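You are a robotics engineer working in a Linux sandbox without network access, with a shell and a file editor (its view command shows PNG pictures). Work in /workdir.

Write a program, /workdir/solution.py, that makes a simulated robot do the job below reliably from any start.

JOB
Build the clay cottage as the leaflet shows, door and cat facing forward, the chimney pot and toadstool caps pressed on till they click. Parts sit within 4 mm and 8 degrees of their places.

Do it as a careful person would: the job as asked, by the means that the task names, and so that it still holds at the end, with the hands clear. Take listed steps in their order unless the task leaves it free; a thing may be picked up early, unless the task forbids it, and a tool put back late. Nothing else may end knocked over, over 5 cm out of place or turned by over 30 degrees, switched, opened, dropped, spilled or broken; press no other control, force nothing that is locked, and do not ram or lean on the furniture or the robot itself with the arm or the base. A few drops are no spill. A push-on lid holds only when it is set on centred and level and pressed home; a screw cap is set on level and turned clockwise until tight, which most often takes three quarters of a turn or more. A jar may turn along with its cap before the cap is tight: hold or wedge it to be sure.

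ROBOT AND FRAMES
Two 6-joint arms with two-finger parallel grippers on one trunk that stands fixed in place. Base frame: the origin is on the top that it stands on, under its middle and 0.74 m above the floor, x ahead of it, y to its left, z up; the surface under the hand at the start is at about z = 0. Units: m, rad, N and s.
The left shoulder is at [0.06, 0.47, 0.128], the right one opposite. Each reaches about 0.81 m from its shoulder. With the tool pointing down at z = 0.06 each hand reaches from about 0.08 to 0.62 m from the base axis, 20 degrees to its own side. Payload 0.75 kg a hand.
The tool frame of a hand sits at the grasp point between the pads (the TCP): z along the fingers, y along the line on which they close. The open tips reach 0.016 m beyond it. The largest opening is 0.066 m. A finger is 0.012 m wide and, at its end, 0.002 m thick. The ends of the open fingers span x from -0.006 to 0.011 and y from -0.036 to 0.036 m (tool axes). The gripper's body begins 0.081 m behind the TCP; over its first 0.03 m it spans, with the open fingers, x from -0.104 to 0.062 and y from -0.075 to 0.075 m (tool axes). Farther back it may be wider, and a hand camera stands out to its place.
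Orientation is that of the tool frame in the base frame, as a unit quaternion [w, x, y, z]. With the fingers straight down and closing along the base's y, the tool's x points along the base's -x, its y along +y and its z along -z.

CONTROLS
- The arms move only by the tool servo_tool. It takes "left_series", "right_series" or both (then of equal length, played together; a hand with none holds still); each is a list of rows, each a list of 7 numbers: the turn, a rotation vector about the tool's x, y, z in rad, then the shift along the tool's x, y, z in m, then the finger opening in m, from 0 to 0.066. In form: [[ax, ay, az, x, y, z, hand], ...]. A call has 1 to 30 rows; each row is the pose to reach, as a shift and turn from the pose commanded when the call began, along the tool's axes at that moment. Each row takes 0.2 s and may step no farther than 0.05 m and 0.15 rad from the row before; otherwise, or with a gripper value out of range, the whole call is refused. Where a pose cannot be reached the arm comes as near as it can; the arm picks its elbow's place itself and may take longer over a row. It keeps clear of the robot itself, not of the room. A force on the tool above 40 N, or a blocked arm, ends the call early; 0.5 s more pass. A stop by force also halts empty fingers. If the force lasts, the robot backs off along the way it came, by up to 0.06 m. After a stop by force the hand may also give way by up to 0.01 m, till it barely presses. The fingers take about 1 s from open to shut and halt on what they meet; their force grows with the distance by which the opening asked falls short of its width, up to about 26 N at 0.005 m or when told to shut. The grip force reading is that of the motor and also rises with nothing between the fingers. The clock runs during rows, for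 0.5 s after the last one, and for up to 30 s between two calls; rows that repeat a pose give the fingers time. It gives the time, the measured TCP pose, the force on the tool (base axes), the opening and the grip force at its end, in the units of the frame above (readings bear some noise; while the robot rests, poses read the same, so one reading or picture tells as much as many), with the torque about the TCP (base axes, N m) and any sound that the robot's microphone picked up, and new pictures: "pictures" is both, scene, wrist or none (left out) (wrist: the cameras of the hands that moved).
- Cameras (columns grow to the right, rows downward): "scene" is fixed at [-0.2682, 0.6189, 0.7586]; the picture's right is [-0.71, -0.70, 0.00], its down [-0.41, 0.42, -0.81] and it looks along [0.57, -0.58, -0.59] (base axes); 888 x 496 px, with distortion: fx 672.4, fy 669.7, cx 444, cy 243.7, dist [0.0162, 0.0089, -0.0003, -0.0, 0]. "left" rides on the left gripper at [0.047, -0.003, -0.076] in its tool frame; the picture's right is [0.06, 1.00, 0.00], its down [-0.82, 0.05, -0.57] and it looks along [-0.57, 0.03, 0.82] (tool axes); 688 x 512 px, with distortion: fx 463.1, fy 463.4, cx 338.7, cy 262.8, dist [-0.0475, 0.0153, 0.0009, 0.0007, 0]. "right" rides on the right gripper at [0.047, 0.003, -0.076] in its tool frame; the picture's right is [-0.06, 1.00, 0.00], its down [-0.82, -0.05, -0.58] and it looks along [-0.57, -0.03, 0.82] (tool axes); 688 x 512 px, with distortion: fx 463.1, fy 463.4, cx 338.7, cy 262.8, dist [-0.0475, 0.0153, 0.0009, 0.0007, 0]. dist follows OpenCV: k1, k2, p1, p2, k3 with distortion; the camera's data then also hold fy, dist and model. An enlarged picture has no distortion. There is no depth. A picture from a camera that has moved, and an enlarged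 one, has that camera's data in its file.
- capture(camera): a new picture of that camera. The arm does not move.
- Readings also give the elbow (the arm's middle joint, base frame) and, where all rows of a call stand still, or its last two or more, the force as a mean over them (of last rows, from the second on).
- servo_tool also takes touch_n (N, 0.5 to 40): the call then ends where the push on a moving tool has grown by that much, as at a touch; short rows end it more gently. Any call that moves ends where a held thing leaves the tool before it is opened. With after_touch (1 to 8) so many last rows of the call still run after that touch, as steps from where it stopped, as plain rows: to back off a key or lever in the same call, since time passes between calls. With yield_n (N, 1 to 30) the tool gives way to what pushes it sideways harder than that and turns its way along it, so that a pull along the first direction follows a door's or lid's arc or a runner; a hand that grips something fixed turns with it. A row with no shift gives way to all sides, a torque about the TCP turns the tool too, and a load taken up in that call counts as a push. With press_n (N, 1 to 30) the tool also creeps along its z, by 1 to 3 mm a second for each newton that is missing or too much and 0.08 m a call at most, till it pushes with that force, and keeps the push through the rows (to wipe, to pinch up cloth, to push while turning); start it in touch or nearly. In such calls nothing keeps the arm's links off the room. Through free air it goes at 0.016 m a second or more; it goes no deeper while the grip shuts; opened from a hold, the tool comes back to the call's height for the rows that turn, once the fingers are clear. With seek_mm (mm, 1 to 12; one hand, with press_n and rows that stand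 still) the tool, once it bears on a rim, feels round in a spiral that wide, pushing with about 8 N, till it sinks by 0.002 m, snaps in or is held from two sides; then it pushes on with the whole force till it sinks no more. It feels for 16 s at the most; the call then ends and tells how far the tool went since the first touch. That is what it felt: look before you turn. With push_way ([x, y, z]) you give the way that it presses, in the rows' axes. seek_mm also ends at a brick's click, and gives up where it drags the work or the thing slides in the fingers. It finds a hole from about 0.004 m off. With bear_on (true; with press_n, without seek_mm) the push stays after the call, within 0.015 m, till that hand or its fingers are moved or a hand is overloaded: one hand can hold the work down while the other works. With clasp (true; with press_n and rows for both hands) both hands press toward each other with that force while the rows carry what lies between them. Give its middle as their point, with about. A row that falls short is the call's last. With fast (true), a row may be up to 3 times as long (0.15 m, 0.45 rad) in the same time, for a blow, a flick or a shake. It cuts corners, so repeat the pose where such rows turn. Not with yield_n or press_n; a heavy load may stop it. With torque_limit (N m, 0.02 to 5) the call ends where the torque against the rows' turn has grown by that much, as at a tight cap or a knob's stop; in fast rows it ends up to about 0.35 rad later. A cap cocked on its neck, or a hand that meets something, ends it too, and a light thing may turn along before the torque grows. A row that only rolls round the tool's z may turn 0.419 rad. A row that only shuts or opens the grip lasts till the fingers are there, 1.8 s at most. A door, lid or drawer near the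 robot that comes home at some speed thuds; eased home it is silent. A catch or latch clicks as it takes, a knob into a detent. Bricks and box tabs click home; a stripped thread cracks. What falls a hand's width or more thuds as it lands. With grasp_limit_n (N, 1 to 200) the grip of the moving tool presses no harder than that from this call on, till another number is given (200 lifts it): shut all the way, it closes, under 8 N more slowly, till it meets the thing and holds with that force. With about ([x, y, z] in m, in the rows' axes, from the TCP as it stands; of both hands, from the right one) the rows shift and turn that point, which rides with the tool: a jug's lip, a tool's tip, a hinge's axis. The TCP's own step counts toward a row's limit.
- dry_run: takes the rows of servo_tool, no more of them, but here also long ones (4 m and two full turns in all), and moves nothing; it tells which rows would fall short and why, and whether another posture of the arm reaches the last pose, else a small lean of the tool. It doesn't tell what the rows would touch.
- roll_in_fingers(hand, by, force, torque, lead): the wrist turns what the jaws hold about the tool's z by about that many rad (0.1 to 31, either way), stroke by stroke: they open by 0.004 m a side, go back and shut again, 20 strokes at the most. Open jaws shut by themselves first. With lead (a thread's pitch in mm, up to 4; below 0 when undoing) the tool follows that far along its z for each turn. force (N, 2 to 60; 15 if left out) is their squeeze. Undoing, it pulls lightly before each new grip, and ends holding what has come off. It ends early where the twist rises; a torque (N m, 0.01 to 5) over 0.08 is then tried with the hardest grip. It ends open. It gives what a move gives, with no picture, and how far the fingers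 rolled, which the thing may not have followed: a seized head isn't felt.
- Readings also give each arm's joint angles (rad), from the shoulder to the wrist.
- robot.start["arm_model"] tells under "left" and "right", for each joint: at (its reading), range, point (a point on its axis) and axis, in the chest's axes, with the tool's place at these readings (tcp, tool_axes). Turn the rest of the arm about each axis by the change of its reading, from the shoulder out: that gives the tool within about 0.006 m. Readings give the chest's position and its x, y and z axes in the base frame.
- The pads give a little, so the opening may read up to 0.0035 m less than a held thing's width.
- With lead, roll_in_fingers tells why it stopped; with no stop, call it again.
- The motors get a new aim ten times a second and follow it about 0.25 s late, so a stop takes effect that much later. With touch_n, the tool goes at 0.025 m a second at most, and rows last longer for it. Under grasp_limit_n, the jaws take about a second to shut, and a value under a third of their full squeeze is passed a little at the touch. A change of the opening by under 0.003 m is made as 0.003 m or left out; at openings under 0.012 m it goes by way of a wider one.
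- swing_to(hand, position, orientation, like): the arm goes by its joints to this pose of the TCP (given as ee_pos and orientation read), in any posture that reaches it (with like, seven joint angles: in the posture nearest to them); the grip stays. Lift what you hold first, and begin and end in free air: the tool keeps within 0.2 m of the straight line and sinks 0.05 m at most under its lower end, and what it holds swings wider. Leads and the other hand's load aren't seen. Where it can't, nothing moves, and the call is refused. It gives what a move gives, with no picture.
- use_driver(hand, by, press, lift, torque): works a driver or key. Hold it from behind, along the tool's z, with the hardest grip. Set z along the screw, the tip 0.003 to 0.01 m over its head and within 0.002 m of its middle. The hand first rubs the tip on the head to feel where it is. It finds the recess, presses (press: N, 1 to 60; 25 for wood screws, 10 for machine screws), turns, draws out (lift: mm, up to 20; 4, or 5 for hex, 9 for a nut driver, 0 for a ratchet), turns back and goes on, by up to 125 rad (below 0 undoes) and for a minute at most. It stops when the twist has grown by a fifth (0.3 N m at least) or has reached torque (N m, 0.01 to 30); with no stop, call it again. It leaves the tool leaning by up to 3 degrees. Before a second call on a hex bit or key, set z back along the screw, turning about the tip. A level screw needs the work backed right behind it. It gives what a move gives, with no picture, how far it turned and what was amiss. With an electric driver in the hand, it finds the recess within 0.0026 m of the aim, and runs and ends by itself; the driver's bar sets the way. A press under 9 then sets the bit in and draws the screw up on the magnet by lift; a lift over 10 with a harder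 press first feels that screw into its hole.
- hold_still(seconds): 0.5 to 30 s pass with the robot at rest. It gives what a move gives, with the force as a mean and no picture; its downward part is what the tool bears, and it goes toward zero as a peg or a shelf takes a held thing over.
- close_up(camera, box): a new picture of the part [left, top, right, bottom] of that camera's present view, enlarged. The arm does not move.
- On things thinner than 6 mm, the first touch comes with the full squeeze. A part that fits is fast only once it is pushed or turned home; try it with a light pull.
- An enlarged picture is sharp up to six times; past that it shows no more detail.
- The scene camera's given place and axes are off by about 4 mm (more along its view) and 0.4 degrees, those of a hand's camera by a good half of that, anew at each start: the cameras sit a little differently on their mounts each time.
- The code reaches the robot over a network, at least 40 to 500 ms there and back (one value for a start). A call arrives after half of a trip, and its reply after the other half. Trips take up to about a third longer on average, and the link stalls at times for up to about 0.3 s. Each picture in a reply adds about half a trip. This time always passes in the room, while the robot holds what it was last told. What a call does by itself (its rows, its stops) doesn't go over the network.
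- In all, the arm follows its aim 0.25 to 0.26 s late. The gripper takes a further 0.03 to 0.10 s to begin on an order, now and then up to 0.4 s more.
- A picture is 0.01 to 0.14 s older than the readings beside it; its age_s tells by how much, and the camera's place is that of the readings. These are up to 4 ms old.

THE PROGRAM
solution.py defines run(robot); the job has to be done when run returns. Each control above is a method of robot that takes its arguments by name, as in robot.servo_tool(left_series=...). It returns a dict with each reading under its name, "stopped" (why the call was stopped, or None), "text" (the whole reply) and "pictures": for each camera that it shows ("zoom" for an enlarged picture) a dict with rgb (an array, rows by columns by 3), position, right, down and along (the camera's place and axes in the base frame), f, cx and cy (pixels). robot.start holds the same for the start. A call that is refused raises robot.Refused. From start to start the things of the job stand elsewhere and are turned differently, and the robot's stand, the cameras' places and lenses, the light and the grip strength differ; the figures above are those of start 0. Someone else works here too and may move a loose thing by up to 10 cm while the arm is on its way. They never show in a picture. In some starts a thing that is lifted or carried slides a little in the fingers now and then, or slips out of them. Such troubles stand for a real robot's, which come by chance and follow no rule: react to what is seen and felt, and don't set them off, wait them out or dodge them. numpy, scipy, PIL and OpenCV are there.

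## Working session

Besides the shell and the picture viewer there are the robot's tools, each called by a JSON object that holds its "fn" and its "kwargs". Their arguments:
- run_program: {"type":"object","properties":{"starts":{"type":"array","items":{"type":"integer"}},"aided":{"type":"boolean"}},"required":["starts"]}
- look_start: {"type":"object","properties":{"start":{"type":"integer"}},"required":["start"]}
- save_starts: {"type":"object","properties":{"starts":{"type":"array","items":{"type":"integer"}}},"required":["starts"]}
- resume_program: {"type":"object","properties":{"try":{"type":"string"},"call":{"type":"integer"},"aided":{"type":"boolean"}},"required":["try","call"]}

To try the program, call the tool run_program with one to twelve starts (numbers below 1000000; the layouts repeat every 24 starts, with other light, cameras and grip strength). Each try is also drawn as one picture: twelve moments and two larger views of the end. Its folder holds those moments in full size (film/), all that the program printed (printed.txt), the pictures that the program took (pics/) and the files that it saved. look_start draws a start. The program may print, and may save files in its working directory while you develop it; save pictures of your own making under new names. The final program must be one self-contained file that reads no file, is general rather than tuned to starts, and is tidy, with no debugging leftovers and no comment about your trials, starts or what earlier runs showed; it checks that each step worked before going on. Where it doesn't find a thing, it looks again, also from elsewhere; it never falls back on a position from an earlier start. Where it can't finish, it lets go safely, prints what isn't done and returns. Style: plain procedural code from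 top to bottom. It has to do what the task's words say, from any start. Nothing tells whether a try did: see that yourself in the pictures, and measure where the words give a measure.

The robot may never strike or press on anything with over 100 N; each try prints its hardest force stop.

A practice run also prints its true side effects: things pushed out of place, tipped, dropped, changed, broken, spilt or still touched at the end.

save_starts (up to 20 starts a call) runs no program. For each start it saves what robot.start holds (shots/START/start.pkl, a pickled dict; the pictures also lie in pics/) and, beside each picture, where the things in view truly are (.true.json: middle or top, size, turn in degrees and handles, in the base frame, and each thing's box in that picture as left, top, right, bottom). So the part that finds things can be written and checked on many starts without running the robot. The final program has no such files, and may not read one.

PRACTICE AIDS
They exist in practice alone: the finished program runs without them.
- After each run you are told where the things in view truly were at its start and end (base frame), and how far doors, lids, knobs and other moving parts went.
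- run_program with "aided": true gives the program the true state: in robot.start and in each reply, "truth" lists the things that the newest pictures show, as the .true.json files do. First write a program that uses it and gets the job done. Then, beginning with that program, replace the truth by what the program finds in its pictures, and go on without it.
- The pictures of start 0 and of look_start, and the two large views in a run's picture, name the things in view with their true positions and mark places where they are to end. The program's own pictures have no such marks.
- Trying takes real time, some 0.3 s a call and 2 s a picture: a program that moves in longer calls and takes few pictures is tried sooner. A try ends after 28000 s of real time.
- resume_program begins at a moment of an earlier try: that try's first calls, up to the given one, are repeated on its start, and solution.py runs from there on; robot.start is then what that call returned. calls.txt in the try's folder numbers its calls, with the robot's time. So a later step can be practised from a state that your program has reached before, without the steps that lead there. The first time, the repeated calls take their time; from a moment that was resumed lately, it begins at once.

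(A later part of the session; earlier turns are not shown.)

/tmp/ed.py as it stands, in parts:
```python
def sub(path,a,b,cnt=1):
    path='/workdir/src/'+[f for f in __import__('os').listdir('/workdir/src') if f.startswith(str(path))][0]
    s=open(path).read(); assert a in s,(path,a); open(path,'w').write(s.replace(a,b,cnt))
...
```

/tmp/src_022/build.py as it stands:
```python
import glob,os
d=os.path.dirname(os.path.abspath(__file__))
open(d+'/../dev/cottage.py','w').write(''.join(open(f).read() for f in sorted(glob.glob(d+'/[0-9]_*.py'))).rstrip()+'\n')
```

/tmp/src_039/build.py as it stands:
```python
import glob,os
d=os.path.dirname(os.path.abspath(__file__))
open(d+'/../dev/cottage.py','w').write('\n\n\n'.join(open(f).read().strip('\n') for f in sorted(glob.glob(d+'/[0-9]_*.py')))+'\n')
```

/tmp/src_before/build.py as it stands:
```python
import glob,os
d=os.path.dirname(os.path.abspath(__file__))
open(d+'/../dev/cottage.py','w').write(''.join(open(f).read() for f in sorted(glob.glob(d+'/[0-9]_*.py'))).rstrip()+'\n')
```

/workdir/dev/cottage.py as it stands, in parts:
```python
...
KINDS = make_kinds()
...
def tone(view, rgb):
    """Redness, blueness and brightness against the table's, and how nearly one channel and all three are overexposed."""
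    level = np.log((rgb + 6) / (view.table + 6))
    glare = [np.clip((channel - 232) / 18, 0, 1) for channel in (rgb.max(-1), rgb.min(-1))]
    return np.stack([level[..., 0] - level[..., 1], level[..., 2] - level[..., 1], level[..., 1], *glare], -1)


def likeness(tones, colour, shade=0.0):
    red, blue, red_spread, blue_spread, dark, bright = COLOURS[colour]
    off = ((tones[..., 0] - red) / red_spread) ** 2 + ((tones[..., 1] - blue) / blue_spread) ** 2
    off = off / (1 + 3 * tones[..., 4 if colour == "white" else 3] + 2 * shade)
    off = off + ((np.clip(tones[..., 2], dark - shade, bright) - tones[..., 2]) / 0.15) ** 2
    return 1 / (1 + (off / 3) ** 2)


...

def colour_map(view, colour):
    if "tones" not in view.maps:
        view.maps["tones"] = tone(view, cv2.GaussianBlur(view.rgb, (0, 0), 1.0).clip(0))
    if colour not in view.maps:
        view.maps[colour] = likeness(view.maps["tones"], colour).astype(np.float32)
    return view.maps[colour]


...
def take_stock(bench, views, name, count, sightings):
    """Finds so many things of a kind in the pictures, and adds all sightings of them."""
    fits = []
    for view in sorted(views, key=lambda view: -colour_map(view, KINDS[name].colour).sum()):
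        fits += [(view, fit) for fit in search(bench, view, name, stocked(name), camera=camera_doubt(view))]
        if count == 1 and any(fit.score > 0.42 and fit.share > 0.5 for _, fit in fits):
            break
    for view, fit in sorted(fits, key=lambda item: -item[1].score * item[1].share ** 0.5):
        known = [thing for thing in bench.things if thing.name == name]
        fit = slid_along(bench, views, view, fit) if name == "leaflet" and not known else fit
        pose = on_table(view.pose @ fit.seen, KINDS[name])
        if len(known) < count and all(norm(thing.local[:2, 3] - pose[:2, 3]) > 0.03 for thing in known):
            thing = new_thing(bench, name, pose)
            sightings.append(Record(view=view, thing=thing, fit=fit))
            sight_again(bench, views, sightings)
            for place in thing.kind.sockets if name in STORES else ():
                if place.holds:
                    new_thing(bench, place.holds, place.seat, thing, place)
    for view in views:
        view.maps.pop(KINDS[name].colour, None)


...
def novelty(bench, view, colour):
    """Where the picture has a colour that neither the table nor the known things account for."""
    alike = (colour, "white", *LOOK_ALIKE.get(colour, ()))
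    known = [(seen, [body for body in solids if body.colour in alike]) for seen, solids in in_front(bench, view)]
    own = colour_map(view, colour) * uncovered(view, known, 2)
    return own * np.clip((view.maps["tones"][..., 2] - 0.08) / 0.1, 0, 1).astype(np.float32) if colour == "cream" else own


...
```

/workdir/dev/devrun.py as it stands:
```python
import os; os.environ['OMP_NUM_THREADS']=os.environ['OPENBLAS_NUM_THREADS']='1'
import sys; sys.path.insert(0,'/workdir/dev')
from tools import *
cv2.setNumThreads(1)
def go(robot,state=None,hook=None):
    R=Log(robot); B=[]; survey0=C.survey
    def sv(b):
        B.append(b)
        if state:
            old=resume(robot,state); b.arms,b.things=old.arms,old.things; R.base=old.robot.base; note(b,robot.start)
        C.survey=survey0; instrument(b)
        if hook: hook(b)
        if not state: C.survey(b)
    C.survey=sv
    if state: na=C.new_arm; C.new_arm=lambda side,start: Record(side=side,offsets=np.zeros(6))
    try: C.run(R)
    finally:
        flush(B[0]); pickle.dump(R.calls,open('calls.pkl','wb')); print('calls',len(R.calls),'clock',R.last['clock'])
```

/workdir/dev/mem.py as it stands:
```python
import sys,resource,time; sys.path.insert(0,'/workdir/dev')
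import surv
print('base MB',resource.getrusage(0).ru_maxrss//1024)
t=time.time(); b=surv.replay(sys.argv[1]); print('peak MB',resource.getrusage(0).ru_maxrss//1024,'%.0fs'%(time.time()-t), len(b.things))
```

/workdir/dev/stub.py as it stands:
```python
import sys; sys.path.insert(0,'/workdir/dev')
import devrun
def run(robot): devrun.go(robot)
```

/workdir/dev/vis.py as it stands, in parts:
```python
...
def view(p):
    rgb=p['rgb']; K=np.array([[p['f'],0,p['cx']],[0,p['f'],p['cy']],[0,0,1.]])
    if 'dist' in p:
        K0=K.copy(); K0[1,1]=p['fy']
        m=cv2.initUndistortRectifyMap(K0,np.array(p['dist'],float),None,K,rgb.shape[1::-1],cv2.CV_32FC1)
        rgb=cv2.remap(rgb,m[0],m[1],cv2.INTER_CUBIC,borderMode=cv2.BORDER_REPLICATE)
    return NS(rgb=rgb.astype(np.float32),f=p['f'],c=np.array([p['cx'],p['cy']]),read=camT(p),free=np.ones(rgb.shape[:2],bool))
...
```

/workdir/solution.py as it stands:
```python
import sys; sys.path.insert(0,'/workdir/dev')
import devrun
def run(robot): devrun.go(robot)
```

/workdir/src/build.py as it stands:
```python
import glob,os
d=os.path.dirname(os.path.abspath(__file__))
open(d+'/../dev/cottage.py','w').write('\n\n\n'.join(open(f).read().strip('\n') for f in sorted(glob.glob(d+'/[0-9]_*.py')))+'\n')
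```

```bash
cd /workdir; grep -n '"tones"\|\.maps' src/*.py dev/*.py | grep -v "^dev/cottage"; cat dev/ed.py; python3 - <<'E'
import sys; sys.path.insert(0,'/workdir/dev')
from ed import *
sub(5,'''def colour_map(view, colour):
    if "tones" not in view.maps:
        view.maps["tones"] = tone(view, cv2.GaussianBlur(view.rgb, (0, 0), 1.0).clip(0))
    if colour not in view.maps:
        view.maps[colour] = likeness(view.maps["tones"], colour).astype(np.float32)
''','''def tone_map(view):
    return tone(view, cv2.GaussianBlur(view.rgb, (0, 0), 1.0).clip(0))


def colour_map(view, colour):
    if colour not in view.maps:
        view.maps[colour] = likeness(tone_map(view), colour).astype(np.float32)
''')
sub(5,'view.maps.pop(KINDS[name].colour, None)','view.maps.clear()')
sub(5,'view.maps["tones"][..., 2]','tone_map(view)[..., 2]')
E
python3 src/build.py; python3 dev/mem.py 038_start77
```

```text
src/5_world.py:93:    if "tones" not in view.maps:
src/5_world.py:94:        view.maps["tones"] = tone(view, cv2.GaussianBlur(view.rgb, (0, 0), 1.0).clip(0))
src/5_world.py:95:    if colour not in view.maps:
src/5_world.py:96:        view.maps[colour] = likeness(view.maps["tones"], colour).astype(np.float32)
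src/5_world.py:97:    return view.maps[colour]
src/5_world.py:288:        view.maps.pop(KINDS[name].colour, None)
src/5_world.py:406:    return own * np.clip((view.maps["tones"][..., 2] - 0.08) / 0.1, 0, 1).astype(np.float32) if colour == "cream" else own
dev/fall_algo.py:8:    return own * np.clip((view.maps["tones"][..., 2] - 0.08) / 0.1, 0, 1).astype(np.float32) if colour == "cream" else own
dev/glare.py:23:for v in V: camera_doubt(v); v.maps={}
def sub(path,a,b,cnt=1):
    path='/workdir/src/'+[f for f in __import__('os').listdir('/workdir/src') if f.startswith(str(path))][0]
    s=open(path).read(); assert a in s,(path,a); open(path,'w').write(s.replace(a,b,cnt))
def redef(path,name,text):
    import re
    path='/workdir/src/'+[f for f in __import__('os').listdir('/workdir/src') if f.startswith(str(path))][0]
    s=open(path).read(); a=s.index('def '+name+'('); m=re.search(r'\n\n\n(?=\S)|\n*\Z',s[a:]); 
    open(path,'w').write(s[:a]+text.strip('\n')+s[a+m.start():])
base MB 92
peak MB 282 36s 22
```

```bash
cd /workdir; rm -rf runs/051_*; cp dev/stub.py solution.py
```

```text
(no output)
```

{"fn": "run_program", "kwargs": {"starts": [90,117,75,235,253,212,248,229]}}

```text
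start 90: the program ran to its end; ended at 1154 s after 695 calls; force stops 0; side effects: none; picture: runs/052_start90/film.png
truly, at the start (base frame, m): cottage lawn middle [0.242, -0.224, 0.008], turned 7.0 degrees; battery tea light middle [0.29, -0.088, 0.018], turned -15.0 degrees; blue door wall middle [0.265, 0.004, 0.039], turned 0.0 degrees; window wall middle [0.265, 0.039, 0.039], turned 0.0 degrees; window wall middle [0.265, 0.073, 0.039], turned 0.0 degrees; window wall middle [0.265, 0.107, 0.039], turned 0.0 degrees; corner log middle [0.246, -0.346, 0.039], turned -90.0 degrees; corner log middle [0.246, -0.39, 0.039], turned -90.0 degrees; corner log middle [0.294, -0.346, 0.039], turned -90.0 degrees; corner log middle [0.294, -0.39, 0.039], turned -90.0 degrees; cottage roof middle [0.408, 0.013, 0.028], turned -86.0 degrees; toadstool stem middle [0.44, -0.302, 0.023], turned 8.0 degrees; toadstool stem middle [0.194, -0.466, 0.023], turned 15.0 degrees; picket fence middle [0.265, 0.175, 0.024], turned 0.0 degrees; picket fence middle [0.265, 0.141, 0.024], turned 0.0 degrees; cat figure middle [0.445, -0.508, 0.026], turned -80.0 degrees
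truly, at the end (base frame, m): cottage lawn middle [0.242, -0.224, 0.008], turned 7.0 degrees; battery tea light middle [0.216, -0.212, 0.023], turned 36.0 degrees; blue door wall middle [0.219, -0.25, 0.039], turned 7.0 degrees; window wall middle [0.211, -0.176, 0.039], turned 7.0 degrees; window wall middle [0.18, -0.216, 0.039], turned 96.0 degrees; window wall middle [0.251, -0.208, 0.039], turned 97.0 degrees; corner log middle [0.175, -0.18, 0.039], turned -38.0 degrees; corner log middle [0.184, -0.252, 0.039], turned -114.0 degrees; corner log middle [0.246, -0.172, 0.039], turned -69.0 degrees; corner log middle [0.255, -0.243, 0.039], turned -128.0 degrees; cottage roof middle [0.215, -0.213, 0.094], turned 7.0 degrees; toadstool stem middle [0.296, -0.167, 0.028], turned 98.0 degrees; toadstool stem middle [0.313, -0.212, 0.028], turned -38.0 degrees; picket fence middle [0.265, -0.284, 0.024], turned 7.0 degrees; picket fence middle [0.184, -0.293, 0.024], turned 7.0 degrees; cat figure middle [0.315, -0.267, 0.031], turned 7.0 degrees
The cottage is built.
calls 695 clock 1153.9

start 117: the program ran to its end; ended at 1188 s after 769 calls; force stops 0; side effects: none; picture: runs/052_start117/film.png
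truly, at the start (base frame, m): cottage lawn middle [0.188, -0.143, 0.008], turned 104.0 degrees; battery tea light middle [0.229, 0.251, 0.018], turned -87.0 degrees; blue door wall middle [0.265, 0.004, 0.039], turned 0.0 degrees; window wall middle [0.265, 0.039, 0.039], turned 0.0 degrees; window wall middle [0.265, 0.073, 0.039], turned 0.0 degrees; window wall middle [0.265, 0.107, 0.039], turned 0.0 degrees; corner log middle [0.246, -0.346, 0.039], turned -90.0 degrees; corner log middle [0.246, -0.39, 0.039], turned -90.0 degrees; corner log middle [0.294, -0.346, 0.039], turned -90.0 degrees; corner log middle [0.294, -0.39, 0.039], turned -90.0 degrees; cottage roof middle [0.538, 0.144, 0.028], turned 179.0 degrees; toadstool stem middle [0.368, -0.366, 0.023], turned 172.0 degrees; toadstool stem middle [0.419, -0.471, 0.023], turned 179.0 degrees; picket fence middle [0.265, 0.175, 0.024], turned 0.0 degrees; picket fence middle [0.265, 0.141, 0.024], turned 0.0 degrees; cat figure middle [0.167, -0.393, 0.026], turned 67.0 degrees
truly, at the end (base frame, m): cottage lawn middle [0.188, -0.143, 0.008], turned 104.0 degrees; battery tea light middle [0.18, -0.171, 0.023], turned -110.0 degrees; blue door wall middle [0.217, -0.162, 0.039], turned 104.0 degrees; window wall middle [0.145, -0.18, 0.039], turned 104.0 degrees; window wall middle [0.171, -0.137, 0.039], turned 14.0 degrees; corner log middle [0.136, -0.145, 0.039], turned -62.0 degrees; corner log middle [0.206, -0.128, 0.039], turned -108.0 degrees; cottage roof middle [0.18, -0.171, 0.094], turned 103.0 degrees; toadstool stem middle [0.168, -0.075, 0.028], turned 175.0 degrees; toadstool stem middle [0.126, -0.097, 0.028], turned -136.0 degrees; picket fence middle [0.245, -0.113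, 0.024], turned 104.0 degrees; picket fence middle [0.264, -0.194, 0.024], turned 103.0 degrees; cat figure middle [0.222, -0.065, 0.031], turned 104.0 degrees; chimney pot middle [0.143, -0.143, 0.12], turned -174.0 degrees; toadstool cap middle [0.126, -0.097, 0.052], turned -151.0 degrees; toadstool cap middle [0.168, -0.075, 0.052], turned -138.0 degrees
The cottage is built.
calls 769 clock 1188.3

start 75: the program ran to its end; ended at 1179 s after 712 calls; force stops 0; side effects: none; picture: runs/052_start75/film.png
truly, at the start (base frame, m): cottage lawn middle [0.295, -0.11, 0.008], turned -7.0 degrees; battery tea light middle [0.424, 0.264, 0.018], turned 67.0 degrees; blue door wall middle [0.265, 0.054, 0.039], turned 0.0 degrees; window wall middle [0.265, 0.089, 0.039], turned 0.0 degrees; window wall middle [0.265, 0.123, 0.039], turned 0.0 degrees; window wall middle [0.265, 0.157, 0.039], turned 0.0 degrees; corner log middle [0.246, -0.296, 0.039], turned -90.0 degrees; corner log middle [0.246, -0.34, 0.039], turned -90.0 degrees; corner log middle [0.294, -0.296, 0.039], turned -90.0 degrees; corner log middle [0.294, -0.34, 0.039], turned -90.0 degrees; cottage roof middle [0.38, 0.072, 0.028], turned -100.0 degrees; toadstool stem middle [0.446, -0.393, 0.023], turned 143.0 degrees; toadstool stem middle [0.355, -0.256, 0.023], turned -140.0 degrees; picket fence middle [0.265, 0.225, 0.024], turned 0.0 degrees; picket fence middle [0.265, 0.191, 0.024], turned 0.0 degrees; cat figure middle [0.061, -0.252, 0.026], turned -126.0 degrees
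truly, at the end (base frame, m): cottage lawn middle [0.295, -0.11, 0.008], turned -7.0 degrees; battery tea light middle [0.272, -0.091, 0.023], turned 26.0 degrees; blue door wall middle [0.267, -0.128, 0.039], turned -7.0 degrees; window wall middle [0.276, -0.056, 0.039], turned -8.0 degrees; window wall middle [0.236, -0.086, 0.039], turned -97.0 degrees; window wall middle [0.307, -0.096, 0.039], turned -98.0 degrees; corner log middle [0.241, -0.051, 0.039], turned 23.0 degrees; corner log middle [0.231, -0.123, 0.039], turned -127.0 degrees; corner log middle [0.312, -0.061, 0.039], turned -83.0 degrees; corner log middle [0.303, -0.132, 0.039], turned -143.0 degrees; cottage roof middle [0.271, -0.092, 0.094], turned -7.0 degrees; toadstool stem middle [0.361, -0.068, 0.028], turned 14.0 degrees; toadstool stem middle [0.367, -0.115, 0.028], turned -105.0 degrees; picket fence middle [0.303, -0.173, 0.024], turned -7.0 degrees; picket fence middle [0.221, -0.163, 0.024], turned -7.0 degrees; cat figure middle [0.355, -0.168, 0.031], turned -7.0 degrees
The cottage is built.
calls 712 clock 1179.2

start 235: the program ran to its end; ended at 1225 s after 784 calls; force stops 0; side effects: none; picture: runs/052_start235/film.png
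truly, at the start (base frame, m): cottage lawn middle [0.241, -0.121, 0.008], turned -86.0 degrees; battery tea light middle [0.395, 0.002, 0.018], turned 65.0 degrees; blue door wall middle [0.215, 0.054, 0.039], turned 0.0 degrees; window wall middle [0.215, 0.089, 0.039], turned 0.0 degrees; window wall middle [0.215, 0.123, 0.039], turned 0.0 degrees; window wall middle [0.215, 0.157, 0.039], turned 0.0 degrees; corner log middle [0.196, -0.296, 0.039], turned -90.0 degrees; corner log middle [0.196, -0.34, 0.039], turned -90.0 degrees; corner log middle [0.244, -0.296, 0.039], turned -90.0 degrees; corner log middle [0.244, -0.34, 0.039], turned -90.0 degrees; cottage roof middle [0.479, 0.24, 0.028], turned 43.0 degrees; toadstool stem middle [0.128, -0.184, 0.023], turned 177.0 degrees; toadstool stem middle [0.13, -0.361, 0.023], turned 19.0 degrees; picket fence middle [0.215, 0.225, 0.024], turned 0.0 degrees; picket fence middle [0.215, 0.191, 0.024], turned 0.0 degrees; cat figure middle [0.423, -0.172, 0.026], turned 122.0 degrees
truly, at the end (base frame, m): cottage lawn middle [0.241, -0.121, 0.008], turned -86.0 degrees; battery tea light middle [0.254, -0.095, 0.023], turned 135.0 degrees; blue door wall middle [0.217, -0.098, 0.039], turned -86.0 degrees; window wall middle [0.291, -0.093, 0.039], turned -86.0 degrees; window wall middle [0.252, -0.059, 0.039], turned 4.0 degrees; window wall middle [0.257, -0.131, 0.039], turned 4.0 degrees; corner log middle [0.289, -0.057, 0.039], turned -41.0 degrees; corner log middle [0.217, -0.062, 0.039], turned -131.0 degrees; corner log middle [0.221, -0.134, 0.039], turned -117.0 degrees; cottage roof middle [0.254, -0.096, 0.094], turned -86.0 degrees; picket fence middle [0.18, -0.141, 0.024], turned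 -86.0 degrees; picket fence middle [0.175, -0.059, 0.024], turned -87.0 degrees; cat figure middle [0.195, -0.192, 0.031], turned -85.0 degrees; chimney pot middle [0.286, -0.13, 0.12], turned -75.0 degrees; toadstool cap middle [0.25, -0.193, 0.052], turned 37.0 degrees; orange t-shirt middle [0.288, 0.585, 0.022], its own corners (two of the hem, then the upper outer ends) [[0.338, 0.608, 0.003], [0.284, 0.579, 0.002], [0.256, 0.647, 0.001], [0.332, 0.47, 0.002]], the middle of its top edge [0.243, 0.55, 0.002], 22% lying open
The cottage is built.
calls 784 clock 1224.6

start 253: the program ran to its end; ended at 1360 s after 821 calls; force stops 0; side effects: none; picture: runs/052_start253/film.png
truly, at the start (base frame, m): cottage lawn middle [0.365, -0.159, 0.008], turned 43.0 degrees; battery tea light middle [0.385, 0.146, 0.018], turned 100.0 degrees; blue door wall middle [0.265, 0.004, 0.039], turned 0.0 degrees; window wall middle [0.265, 0.039, 0.039], turned 0.0 degrees; window wall middle [0.265, 0.073, 0.039], turned 0.0 degrees; window wall middle [0.265, 0.107, 0.039], turned 0.0 degrees; corner log middle [0.246, -0.346, 0.039], turned -90.0 degrees; corner log middle [0.246, -0.39, 0.039], turned -90.0 degrees; corner log middle [0.294, -0.346, 0.039], turned -90.0 degrees; corner log middle [0.294, -0.39, 0.039], turned -90.0 degrees; cottage roof middle [0.525, 0.261, 0.028], turned -134.0 degrees; toadstool stem middle [0.348, -0.406, 0.023], turned -86.0 degrees; toadstool stem middle [0.417, -0.337, 0.023], turned 18.0 degrees; picket fence middle [0.265, 0.175, 0.024], turned 0.0 degrees; picket fence middle [0.265, 0.141, 0.024], turned 0.0 degrees; cat figure middle [0.295, -0.517, 0.026], turned -112.0 degrees
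truly, at the end (base frame, m): cottage lawn middle [0.365, -0.159, 0.008], turned 43.0 degrees; battery tea light middle [0.336, -0.165, 0.023], turned 52.0 degrees; blue door wall middle [0.362, -0.193, 0.039], turned 43.0 degrees; window wall middle [0.31, -0.138, 0.039], turned 43.0 degrees; window wall middle [0.31, -0.19, 0.039], turned 133.0 degrees; window wall middle [0.363, -0.141, 0.039], turned 133.0 degrees; corner log middle [0.286, -0.164, 0.039], turned -2.0 degrees; corner log middle [0.335, -0.217, 0.039], turned -106.0 degrees; corner log middle [0.338, -0.114, 0.039], turned -33.0 degrees; corner log middle [0.387, -0.167, 0.039], turned -167.0 degrees; cottage roof middle [0.337, -0.167, 0.094], turned 43.0 degrees; toadstool stem middle [0.414, -0.107, 0.028], turned 107.0 degrees; toadstool stem middle [0.374, -0.082, 0.028], turned -28.0 degrees; picket fence middle [0.419, -0.194, 0.024], turned 43.0 degrees; picket fence middle [0.36, -0.249, 0.024], turned 43.0 degrees; cat figure middle [0.449, -0.149, 0.031], turned 43.0 degrees
The cottage is built.
calls 821 clock 1360.0

start 212: the program ran to its end; ended at 1287 s after 693 calls; force stops 0; side effects: none; picture: runs/052_start212/film.png
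truly, at the start (base frame, m): cottage lawn middle [0.266, -0.171, 0.008], turned -89.0 degrees; battery tea light middle [0.102, -0.162, 0.018], turned 154.0 degrees; blue door wall middle [0.215, 0.004, 0.039], turned 0.0 degrees; window wall middle [0.215, 0.039, 0.039], turned 0.0 degrees; window wall middle [0.215, 0.073, 0.039], turned 0.0 degrees; window wall middle [0.215, 0.107, 0.039], turned 0.0 degrees; corner log middle [0.196, -0.346, 0.039], turned -90.0 degrees; corner log middle [0.196, -0.39, 0.039], turned -90.0 degrees; corner log middle [0.244, -0.346, 0.039], turned -90.0 degrees; corner log middle [0.244, -0.39, 0.039], turned -90.0 degrees; cottage roof middle [0.333, 0.087, 0.028], turned 168.0 degrees; toadstool stem middle [0.385, -0.248, 0.023], turned 79.0 degrees; toadstool stem middle [0.134, -0.046, 0.023], turned 119.0 degrees; picket fence middle [0.215, 0.175, 0.024], turned 0.0 degrees; picket fence middle [0.215, 0.141, 0.024], turned 0.0 degrees; cat figure middle [0.324, -0.488, 0.026], turned 137.0 degrees
truly, at the end (base frame, m): cottage lawn middle [0.266, -0.171, 0.008], turned -89.0 degrees; blue door wall middle [0.242, -0.146, 0.039], turned -89.0 degrees; window wall middle [0.28, -0.109, 0.039], turned 1.0 degrees; corner log middle [0.316, -0.109, 0.039], turned -43.0 degrees; corner log middle [0.244, -0.111, 0.039], turned -134.0 degrees; corner log middle [0.246, -0.182, 0.039], turned -106.0 degrees; cottage roof middle [0.28, -0.145, 0.094], turned -89.0 degrees; toadstool stem middle [0.272, -0.243, 0.028], turned 88.0 degrees; toadstool stem middle [0.317, -0.23, 0.028], turned -128.0 degrees; picket fence middle [0.203, -0.107, 0.024], turned -89.0 degrees; cat figure middle [0.217, -0.24, 0.031], turned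 -88.0 degrees; chimney pot middle [0.311, -0.181, 0.12], turned -70.0 degrees; toadstool cap middle [0.317, -0.23, 0.052], turned 102.0 degrees; orange t-shirt middle [0.288, 0.535, 0.022], its own corners (two of the hem, then the upper outer ends) [[0.338, 0.559, 0.003], [0.284, 0.529, 0.002], [0.256, 0.597, 0.001], [0.332, 0.42, 0.002]], the middle of its top edge [0.243, 0.5, 0.002], 22% lying open; button box middle [0.275, -0.701, 0.014], turned -85.0 degrees; magnet box middle [0.18, -0.701, 0.015], turned -94.0 degrees
The cottage is built.
calls 693 clock 1286.6

start 248: the program ran to its end; ended at 1244 s after 704 calls; force stops 0; side effects: none; picture: runs/052_start248/film.png
truly, at the start (base frame, m): cottage lawn middle [0.36, -0.224, 0.008], turned -105.0 degrees; battery tea light middle [0.333, 0.141, 0.018], turned 165.0 degrees; blue door wall middle [0.215, -0.046, 0.039], turned 0.0 degrees; window wall middle [0.215, -0.011, 0.039], turned 0.0 degrees; window wall middle [0.215, 0.023, 0.039], turned 0.0 degrees; window wall middle [0.215, 0.057, 0.039], turned 0.0 degrees; corner log middle [0.196, -0.396, 0.039], turned -90.0 degrees; corner log middle [0.196, -0.44, 0.039], turned -90.0 degrees; corner log middle [0.244, -0.396, 0.039], turned -90.0 degrees; corner log middle [0.244, -0.44, 0.039], turned -90.0 degrees; cottage roof middle [0.348, 0.021, 0.028], turned -58.0 degrees; toadstool stem middle [0.302, -0.367, 0.023], turned 109.0 degrees; toadstool stem middle [0.187, -0.269, 0.023], turned -140.0 degrees; picket fence middle [0.215, 0.125, 0.024], turned 0.0 degrees; picket fence middle [0.215, 0.091, 0.024], turned 0.0 degrees; cat figure middle [0.13, -0.236, 0.026], turned 128.0 degrees
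truly, at the end (base frame, m): cottage lawn middle [0.36, -0.224, 0.008], turned -105.0 degrees; blue door wall middle [0.345, -0.194, 0.039], turned -105.0 degrees; window wall middle [0.39, -0.169, 0.039], turned -15.0 degrees; window wall middle [0.372, -0.238, 0.039], turned -15.0 degrees; corner log middle [0.425, -0.178, 0.039], turned -45.0 degrees; corner log middle [0.356, -0.159, 0.039], turned 60.0 degrees; corner log middle [0.337, -0.229, 0.039], turned 30.0 degrees; cottage roof middle [0.381, -0.203, 0.094], turned -105.0 degrees; toadstool stem middle [0.393, -0.294, 0.028], turned 77.0 degrees; toadstool stem middle [0.345, -0.294, 0.028], turned -158.0 degrees; picket fence middle [0.296, -0.223, 0.024], turned -105.0 degrees; picket fence middle [0.317, -0.144, 0.024], turned -105.0 degrees; cat figure middle [0.294, -0.276, 0.031], turned -105.0 degrees; chimney pot middle [0.401, -0.246, 0.12], turned -91.0 degrees; toadstool cap middle [0.393, -0.294, 0.052], turned -127.0 degrees; toadstool cap middle [0.345, -0.294, 0.052], turned 86.0 degrees
The cottage is built.
calls 704 clock 1243.9

start 229: the program ran to its end; ended at 1587 s after 915 calls; force stops 0; side effects: none; picture: runs/052_start229/film.png
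truly, at the start (base frame, m): cottage lawn middle [0.365, -0.159, 0.008], turned 43.0 degrees; battery tea light middle [0.385, 0.146, 0.018], turned 100.0 degrees; blue door wall middle [0.265, 0.004, 0.039], turned 0.0 degrees; window wall middle [0.265, 0.039, 0.039], turned 0.0 degrees; window wall middle [0.265, 0.073, 0.039], turned 0.0 degrees; window wall middle [0.265, 0.107, 0.039], turned 0.0 degrees; corner log middle [0.246, -0.346, 0.039], turned -90.0 degrees; corner log middle [0.246, -0.39, 0.039], turned -90.0 degrees; corner log middle [0.294, -0.346, 0.039], turned -90.0 degrees; corner log middle [0.294, -0.39, 0.039], turned -90.0 degrees; cottage roof middle [0.525, 0.261, 0.028], turned -134.0 degrees; toadstool stem middle [0.348, -0.406, 0.023], turned -86.0 degrees; toadstool stem middle [0.417, -0.337, 0.023], turned 18.0 degrees; picket fence middle [0.265, 0.175, 0.024], turned 0.0 degrees; picket fence middle [0.265, 0.141, 0.024], turned 0.0 degrees; cat figure middle [0.295, -0.517, 0.026], turned -112.0 degrees
truly, at the end (base frame, m): cottage lawn middle [0.365, -0.159, 0.008], turned 43.0 degrees; battery tea light middle [0.336, -0.164, 0.023], turned 50.0 degrees; blue door wall middle [0.362, -0.192, 0.039], turned 44.0 degrees; window wall middle [0.312, -0.139, 0.039], turned 44.0 degrees; window wall middle [0.31, -0.189, 0.039], turned 133.0 degrees; window wall middle [0.363, -0.141, 0.039], turned 133.0 degrees; corner log middle [0.285, -0.164, 0.039], turned -62.0 degrees; corner log middle [0.335, -0.216, 0.039], turned -106.0 degrees; corner log middle [0.338, -0.114, 0.039], turned -48.0 degrees; corner log middle [0.388, -0.166, 0.039], turned -152.0 degrees; cottage roof middle [0.336, -0.165, 0.094], turned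 44.0 degrees; toadstool stem middle [0.374, -0.081, 0.028], turned -27.0 degrees; picket fence middle [0.419, -0.193, 0.024], turned 43.0 degrees; picket fence middle [0.359, -0.249, 0.024], turned 44.0 degrees; cat figure middle [0.45, -0.149, 0.031], turned 43.0 degrees; chimney pot middle [0.342, -0.119, 0.12], turned 178.0 degrees
The cottage is built.
calls 915 clock 1587.3
```

```bash
cd /workdir; cat dev/brief.sh; bash dev/brief.sh 052 | cut -c1-220 | head -90
```

```text
#!/bin/bash
# brief.sh RUN : short account of each try
for d in /workdir/runs/$1_start*; do echo "== $(basename $d) picks $(grep -c '^  pick' $d/log.txt) seeks $(grep -c SEEK $d/log.txt) misfits $(grep -c 'lower False' $d/log.txt) last: $(grep BRING $d/log.txt | tail -1)"; grep "TROUBLE\|^  find" $d/log.txt | sed 's/ TROUBLE //; s/the //g' | tr '\n' ';' | cut -c1-${2:-500}; echo; grep -v "^Trying\|^inspect" $d/printed.txt | tail -3 | cut -c1-300; done
== 052_start117 picks 22 seeks 0 misfits 0 last: BRING ['fence'] #730
#205 door may have slid in fingers;#548 stem may have slid in fingers;

The cottage is built.
calls 769 clock 1188.3
== 052_start212 picks 20 seeks 0 misfits 0 last: BRING ['fence'] #655
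#209 wall may have slid in fingers;

The cottage is built.
calls 693 clock 1286.6
== 052_start229 picks 23 seeks 4 misfits 3 last: BRING ['fence'] #874
#211 door may have slid in fingers;#350 door may have slid in fingers;#457 wall may have slid in fingers;

The cottage is built.
calls 915 clock 1587.3
== 052_start235 picks 22 seeks 0 misfits 0 last: BRING ['fence'] #742
#216 door may have slid in fingers;

The cottage is built.
calls 784 clock 1224.6
== 052_start248 picks 20 seeks 0 misfits 0 last: BRING ['fence'] #666
#69 light is not where it was;  find light #70 t=154;

The cottage is built.
calls 704 clock 1243.9
== 052_start253 picks 22 seeks 1 misfits 0 last: BRING ['fence'] #771
#225 door may have slid in fingers;

The cottage is built.
calls 821 clock 1360.0
== 052_start75 picks 20 seeks 0 misfits 0 last: BRING ['fence'] #673
#209 door may have slid in fingers;

The cottage is built.
calls 712 clock 1179.2
== 052_start90 picks 21 seeks 0 misfits 0 last: BRING ['fence'] #657
#38 light is not where it was;  find light #39 t=87;

The cottage is built.
calls 695 clock 1153.9
```

View /workdir/runs/052_start229/film.png

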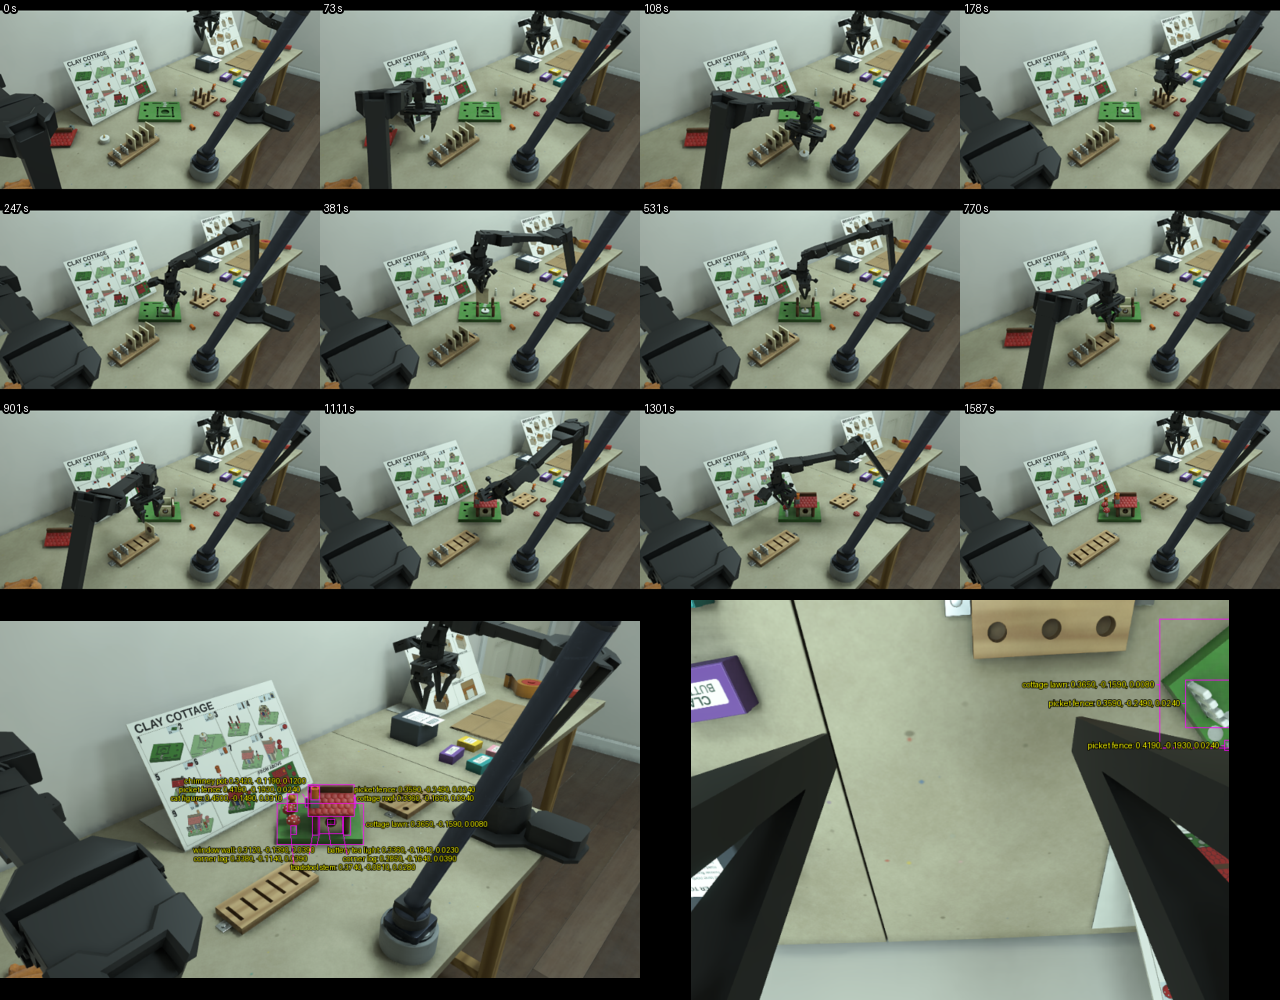

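```bash
cd /workdir; sed -n 120,450p src/7_handling.py; python3 dev/unused.py; sed -n 1,20p src/1_geometry.py
```

```text
# ---------------------------------------------------------------- picking and placing

SQUEEZE = {"light": 18}  # N; its thin plastic does not bear a full grip
PRESSING = {"pot": (0.026, 0.013), "cap": (0.0168, 0.006)}  # the height at which the fingertips bear, and their opening
OTHER_WAYS = {  # turns about its middle after which a part looks much the same from afar
    "pot": [turn("x", np.pi)], "cat": [turn("z", k * np.pi / 2) for k in (1, 2, 3)], "roof": [turn("z", np.pi)]}


def check_way_round(bench, part):
    """Takes a close look at a loose part, and turns its pose round if it then suits the picture better."""
    arm = nearer_arm(bench, middle_of(part))
    park(bench, other_arm(bench, arm))
    view = look_at(bench, arm, middle_of(part), 0.21 + part.kind.radius)
    update_base(bench, view, part)
    view = enlarge(bench, view, middle_of(part), 2.5) if part.kind.radius < 0.04 else view
    poses = [part.local] + [part.local @ about_middle(part.kind, flip) for flip in OTHER_WAYS[part.name]]
    solids, hiding, rocking = part.kind.solids, in_front(bench, view, part), spread(0, 0, 0, 2, 2, 0)
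    fits = [track(view, inv(view.pose) @ pose, solids, doubt(view, pose, 1.5, 6) + rocking, hiding) for pose in poses]
    if not any(fits):
        raise Trouble("the " + part.name + " cannot be made out")
    best = max(filter(None, fits), key=lambda fit: fit.score + colour_match(view, fit.seen, solids) / 2)
    part.local, part.known_way_round = view.pose @ best.seen, True


def check_grip(arm):
    """Makes sure that the load is still between the fingers; if not, it is lost somewhere below them."""
    part = arm.load
    if arm.opening < part.width - 0.004:
        lose(part)
        arm.load = None
        raise Trouble("the " + part.name + " has left the fingers")


def check_load(bench, view):
    """Makes sure that the part is still in the fingers, and lies in them as it did."""
    part = view.arm.load
    check_grip(view.arm)
    if not observe_load(bench, view) and part.alarms < 3:
        part.alarms, part.steady = part.alarms + 1, False
        raise Trouble("the " + part.name + " may have slid in the fingers")


def examine(bench, arm):
    """Holds the load up to the other hand's camera, which sees from the side how it lies in the fingers."""
    other, side = other_arm(bench, arm), np.sign(SHOULDER[arm.side][1])
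    for x, y in ((0.25, 0.05), (0.33, 0.12), (0.18, 0.08)):
        park(bench, other)
        place = np.array([x, y * side, 0.22])
        travel(bench, arm, pointing(place, bearing(other, place) - side * np.pi / 2))
        travel(bench, other, viewpoint(other, middle_of(arm.load), 0.19 + arm.load.kind.radius, bearing(other, place), 35 * DEG))
        own, side_view = snap(bench, arm), snap(bench, other)
        check_grip(arm)
        if measure_load(bench, own, side_view):
            break
    arm.load.steady = True
    park(bench, other)


def update_base(bench, view, base):
    """Brings a thing on the table up to date from a picture, in which it has to show about where it was."""
    fit = locate(bench, view, base)
    if not good(fit):
        fit = max(filter(None, (fit, locate(bench, view, base, 7, 6))), key=lambda fit: fit.score, default=None)
    if good(fit) or (fit and fit.score > 0.17 and (base.name in STORES or is_small(base.kind))):
        base.local = view.pose @ fit.seen
    elif fit is None and view.arm.load and base.name == "lawn":
        witness(bench, view.arm, base)
    elif base.name not in STORES:
        lose(base)
        raise Trouble("the " + base.name + " is not where it was")


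def witness(bench, arm, base):
    """Has the other hand's camera check that a thing which this hand's load hides is still in its place."""
    view = look_at(bench, other_arm(bench, arm), middle_of(base), 0.33)
    fit = locate(bench, view, base, 3, 2)
    if not good(fit) or norm(apply(view.pose @ fit.seen, base.kind.centre) - middle_of(base)) > 0.006:
        lose(base)
        raise Trouble("the " + base.name + " is not where it was")


def sight(bench, view, thing):
    """Brings the hand's load, a thing and what carries that thing up to date; tells whether the thing showed."""
    arm = view.arm
    if arm.load:
        check_load(bench, view)
    if thing is None:
        return True
    base = base_of(thing)
    if arm.load and arm.load.name == "roof":
        if base.name == "lawn":
            witness(bench, arm, base)
        return True
    update_base(bench, view, base)
    if thing.name == "pot" and thing.holder:
        observe_part(bench, view, thing.holder)
    return thing is base or good(observe_part(bench, view, thing))


def confirm(bench, arm, part):
    """Makes sure that a part is where it was put, if need be from other sides."""
    if not sight(bench, snap(bench, arm), part):
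        if not any(sight(bench, look_at(bench, arm, middle_of(part), 0.24, around), part) for around in (0, 70, -70)):
            lose(part)
            raise Trouble("the " + part.name + " is not where it was put")


def scout(bench, arm, holder, place):
    """Looks at a place with the empty hand that is going to bring a part there."""
    park(bench, other_arm(bench, arm))
    set_fingers(bench, arm, WIDE_OPEN)
    update_base(bench, look_at(bench, arm, seat_pose(holder, place)[:3, 3] - 0.04 * UP, 0.23), base_of(holder))


def miss(arm, goal, point):
    """Where a point of the tool is, as against its place when the tool is at the goal."""
    return apply(arm.local, point) - apply(goal, point)


def grasp(bench, part, plan):
    """Looks at a part from close by and shuts the fingers on it."""
    arm, grip = plan.arm, plan.grip
    park(bench, other_arm(bench, arm))
    if arm.asked < WIDE_OPEN:
        set_fingers(bench, arm, WIDE_OPEN)
    planned = pose_of(part) @ plan.spin @ grip.tool
    hovers = [planned @ shift(z=-back) for back in np.arange(0.04, 0.12, 0.01)]
    travel(bench, arm, standoff(arm, hovers, hand_shape(WIDE_OPEN), obstacles(bench)))
    sight(bench, snap(bench, arm), part)
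    spin = min(variants(part.kind, 360), key=lambda spin: norm((pose_of(part) @ spin @ grip.tool - planned)[:3, :3]))
    tool = pose_of(part) @ spin @ grip.tool
    if norm(untwist(inv(planned) @ tool) / [0.012, 0.012, 0.012, 0.3, 0.3, 0.3]) > 1:
        raise Trouble("the " + part.name + " lies otherwise than expected")
    set_fingers(bench, arm, grip.width + TAKING_GAP)
    glide(bench, arm, tool @ shift(z=-0.028))
    for _ in range(3):
        glide(bench, arm, tool @ shift(z=-0.012), 0.008)
        glide(bench, arm, tool, 0.004)
        if norm(miss(arm, tool, PINCH)) < 0.0014:
            break
    if norm(miss(arm, tool, PINCH)) > 0.003:
        arm.failures.append(tool)
        raise Trouble("something keeps the fingers from the " + part.name)
    set_fingers(bench, arm, 0, grasp_limit_n=SQUEEZE.get(part.name, 200))
    if abs(arm.opening + 0.001 - grip.width) > 0.003:
        arm.failures.append(tool)
        lose(part)
        raise Trouble("the fingers have missed the " + part.name)
    part.local = part.taken = moved(inv(grip.tool), -(tool[:3, :3].T @ miss(arm, tool, PINCH)) * [1, 0, 1])
    part.holder, part.seat, part.width, part.steady, part.alarms, arm.load = arm, None, grip.width, True, 0, part


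def pick(bench, part, plan):
    arm, depth = plan.arm, part.seat.depth if part.seat else 0
    grasp(bench, part, plan)
    glide(bench, arm, moved(arm.local, (depth + 0.008) * UP), 0.005, free=False)
    glide(bench, arm, moved(arm.local, 0.025 * UP))
    sight(bench, snap(bench, arm), None)


def check_way_down(arm, over, height):
    if miss(arm, over(height), arm.load.local[:3, 3])[2] > 0.0042:
        arm.load.steady, arm.trim = False, np.zeros(6)
        raise Trouble("something is in the way of the " + arm.load.name)


def descend(bench, arm, over):
    """Takes the held part down to 11 mm over its place; it passes what stands round that place only if it is well in line."""
    foot = arm.load.local[:3, 3]
    top = miss(arm, over(0), foot)[2]
    for again in range(4):
        glide(bench, arm, over(top - 0.006), 0.004)
        if norm(miss(arm, over(0), foot)[:2]) < 0.0015 or again == 3:
            break
        glide(bench, arm, over(top + 0.002), 0.004)
    for height in [top - drop for drop in (0.016, 0.026) if top - drop > 0.03] + [0.011]:
        glide(bench, arm, over(height), 0.007)
        check_way_down(arm, over, height)


def line_up(bench, arm, over, aside, tries):
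    """Brings the held part to 2 mm over its place, anew while it is too far to the side."""
    foot = arm.load.local[:3, 3]
    for again in range(tries):
        if miss(arm, over(0), foot)[2] < 0.008:
            glide(bench, arm, moved(over(0.011), aside), 0.003, free=again > 0)
        for height in (0.0055, 0.002):
            glide(bench, arm, moved(over(height), aside), 0.002)
            check_way_down(arm, over, height)
        if norm(miss(arm, moved(over(0), aside), foot)[:2]) < 0.0008 + 0.0001 * again:
            break


def sink(bench, arm, over, aside, full):
    """Pushes the held part down step by step, until it is in by the full depth or jams."""
    for depth in np.minimum((0.0035, 0.006, 0.0085, 0.0105, 0.012), full + 0.001):
        glide(bench, arm, moved(over(-depth), aside), 0.0013, free=False)
        reached = -miss(arm, over(0), arm.load.local[:3, 3])[2]
        if reached > full - 0.0017 or depth - reached > 0.0028:
            break


def lower(bench, arm, over, place):
    """Lowers the held part into its place. If it jams it tries a little aside, then feels round. Tells whether it is in."""
    foot, aside, clicks = arm.load.local[:3, 3], np.zeros(3), bench.clicks
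    for attempt in ("straight", "aside", "feeling"):
        if attempt == "feeling":
            glide(bench, arm, over(max(off[2], 0) + 0.002), 0.002, free=False)
            seek(bench, arm)
        else:
            line_up(bench, arm, over, aside, 4 if place.depth else 1)
            sink(bench, arm, over, aside, place.depth)
        check_grip(arm)
        off = miss(arm, over(0), foot)
        sunk = 0.55 * place.depth < -off[2] < place.depth + place.tight + 0.004 and norm(off[:2]) < 0.008
        if sunk or bench.clicks > clicks or not place.depth:
            return True
        aside = -0.0006 * unit(off * [1, 1, 0])
    return False


def let_go(bench, arm, part):
    """Opens the fingers a little, draws them back and opens them wide."""
    arm.load = None
    set_fingers(bench, arm, part.width + LEAVING_GAP)
    glide(bench, arm, arm.local @ shift(z=-0.015), 0.005, free=False)
    glide(bench, arm, arm.local @ shift(z=-0.035), free=False)
    set_fingers(bench, arm, WIDE_OPEN)


def spin_for(bench, part, holder, place):
    """The turn about its axis with which the held part goes best into a place."""
    hold = present_hold(part)
    found = stances(part, seat_pose(holder, place), [(hold.arm, hold.grip)], obstacles(bench, part), LEAVING_GAP)
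    if not found:
        raise Trouble("the " + part.name + " cannot be put there as it is held")
    return found[0].spin


def put(bench, part, holder, place):
    """Lines the held part up over a place by sight, lowers it in and lets go; tells whether it went in."""
    arm, spin, clicks = part.holder, spin_for(bench, part, holder, place), bench.clicks

    def over(height):
        return moved(seat_pose(holder, place) @ spin, (place.depth + height) * UP) @ inv(part.local)

    park(bench, other_arm(bench, arm))
    hovers = [over(height) for height in np.arange(0.04, 0.1, 0.01)]
    travel(bench, arm, standoff(arm, hovers, hand_shape(arm.opening, part), obstacles(bench, *family(bench, part))))
    sight(bench, snap(bench, arm), holder)
    descend(bench, arm, over)
    sight(bench, snap(bench, arm), holder)
    if not lower(bench, arm, over, place):
        glide(bench, arm, moved(arm.local, 0.015 * UP), 0.004, free=False)
        glide(bench, arm, hovers[0], 0.008, free=False)
        part.steady = False
        return False
    if place.depth:
        part.clicked = bench.clicks > clicks
        part.holder, part.local, part.seat = holder, moved(place.seat, place.tight * (not part.clicked) * UP) @ spin, place
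    else:
        part.holder, part.local, part.floor = None, seat_pose(holder, place) @ spin, place.floor
    let_go(bench, arm, part)
    confirm(bench, arm, part)
    return True


def centre_roof(bench, roof):
    """Lifts the roof by a little and sets it down in the middle of the house."""
    lawn, place = roof.holder, roof.seat
    options = stances(roof, pose_of(roof), list(product(bench.arms.values(), GRIPS["roof"])), obstacles(bench, roof), TAKING_GAP)
    if not options:
        raise Trouble("no hand can reach the roof")
    plan = min(options, key=lambda plan: plan.cost + plan.grip.cost)
    grasp(bench, roof, plan)
    arm, goal = plan.arm, seat_pose(lawn, place) @ inv(roof.local)
    glide(bench, arm, moved(arm.local, 0.003 * UP), 0.001, free=False)
    for _ in range(4):
        for height in (0.0045, 0.0015):
            glide(bench, arm, moved(goal, height * UP), 0.001)
        if norm(miss(arm, goal, PINCH)[:2]) < 0.0007:
            break
    glide(bench, arm, moved(goal, -0.0005 * UP), 0.001, free=False)
    roof.holder, roof.local, roof.seat = lawn, place.seat, place
    let_go(bench, arm, roof)
    confirm(bench, arm, roof)


def looks_home(bench, arm, part):
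    """Tells from the side whether a part that was pressed has gone home."""
    view = look_at(bench, arm, middle_of(part), 0.22)
    sight(bench, view, part.holder)
    raised, home = [fit_part(bench, view, part, moved(part.seat.seat, lift * UP), SNUG) for lift in (part.seat.tight, 0)]
    return good(home) and home.score > (raised.score if raised else 0) + 0.15


def press(bench, part):
    """Presses a part down with the fingertips, harder and harder, until it clicks."""
    height, opening = PRESSING[part.name]
    options = list(product(bench.arms.values(), grips(height / MM, opening / MM, [0], TILTS)))
    plans = stances(part, pose_of(part), options, obstacles(bench, part), 0)
    if not plans:
        raise Trouble("no hand can press on the " + part.name)
    plan = min(plans, key=lambda plan: plan.cost + 3 * plan.grip.cost)
    arm, tool, clicks = plan.arm, pose_of(part) @ plan.spin @ plan.grip.tool, bench.clicks
    park(bench, other_arm(bench, arm))
    travel(bench, arm, moved(tool, 0.04 * UP))
    if not sight(bench, snap(bench, arm), part):
        confirm(bench, arm, part)
        travel(bench, arm, moved(tool, 0.04 * UP))
    set_fingers(bench, arm, opening)
    tool = moved(tool, apply(pose_of(part), height * UP) - apply(tool, PINCH))
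    for gap in (0.02, 0.009, 0.003):
        glide(bench, arm, moved(tool, gap * UP), gap / 2)
    glide(bench, arm, moved(tool, -0.0015 * UP), 0.0015, free=False)
    start, lever = inverse(arm.side, arm.aim), jacobian(arm.side, arm.q)
    for force in range(3, 43, 3):
        if force < 16:
            start = start - np.linalg.solve(lever, np.r_[0.6 * miss(arm, tool, PINCH)[:2].clip(-0.001, 0.001), 0, 0, 0, 0])
        reply = play(bench, arm, [forward(arm.side, start - lever[2] / STIFFNESS * (force - rest)) for rest in (2, 1, 0, 0)])
        if bench.clicks > clicks or reply[arm.side + "_wrist_force"][2] > 34:
            break
    play(bench, arm, [forward(arm.side, start - lever[2] / STIFFNESS * force * k / 6) for k in range(5, -1, -1)])
    glide(bench, arm, moved(arm.local, 0.04 * UP), 0.008, free=False)
    set_fingers(bench, arm, WIDE_OPEN)
    part.clicked = bench.clicks > clicks or looks_home(bench, arm, part)
    part.local = moved(part.seat.seat, part.seat.tight * (not part.clicked) * UP)
    confirm(bench, arm, part)
unused def run
longest 132 over 140: 0 over 120: 62
"""Builds the clay cottage of the leaflet with two arms and their hand cameras.

The cameras survey the table, which also calibrates the arms. Each part is then looked at, picked up,
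lined up over its place by sight, lowered in and checked. Poses are 4 x 4 matrices in metres; the
dimensions of the parts are written in millimetres.
"""
from contextlib import suppress
from itertools import product
from types import SimpleNamespace as Record

import cv2
import numpy as np
from numpy.linalg import inv, norm
from scipy.spatial import ConvexHull
from scipy.spatial.transform import Rotation

MM = 0.001
DEG = np.pi / 180
UP = np.array([0.0, 0.0, 1.0])
```

```bash
cd /workdir; python3 src/build.py; cp dev/cottage.py solution.py; cp dev/cottage.py dev/cottage_053.py; rm -rf /tmp/src_053; cp -r src /tmp/src_053; grep -n "open(\|pickle\|import os\|import sys\|truth" solution.py; python3 -c "import solution"
```

```text
(no output)
```

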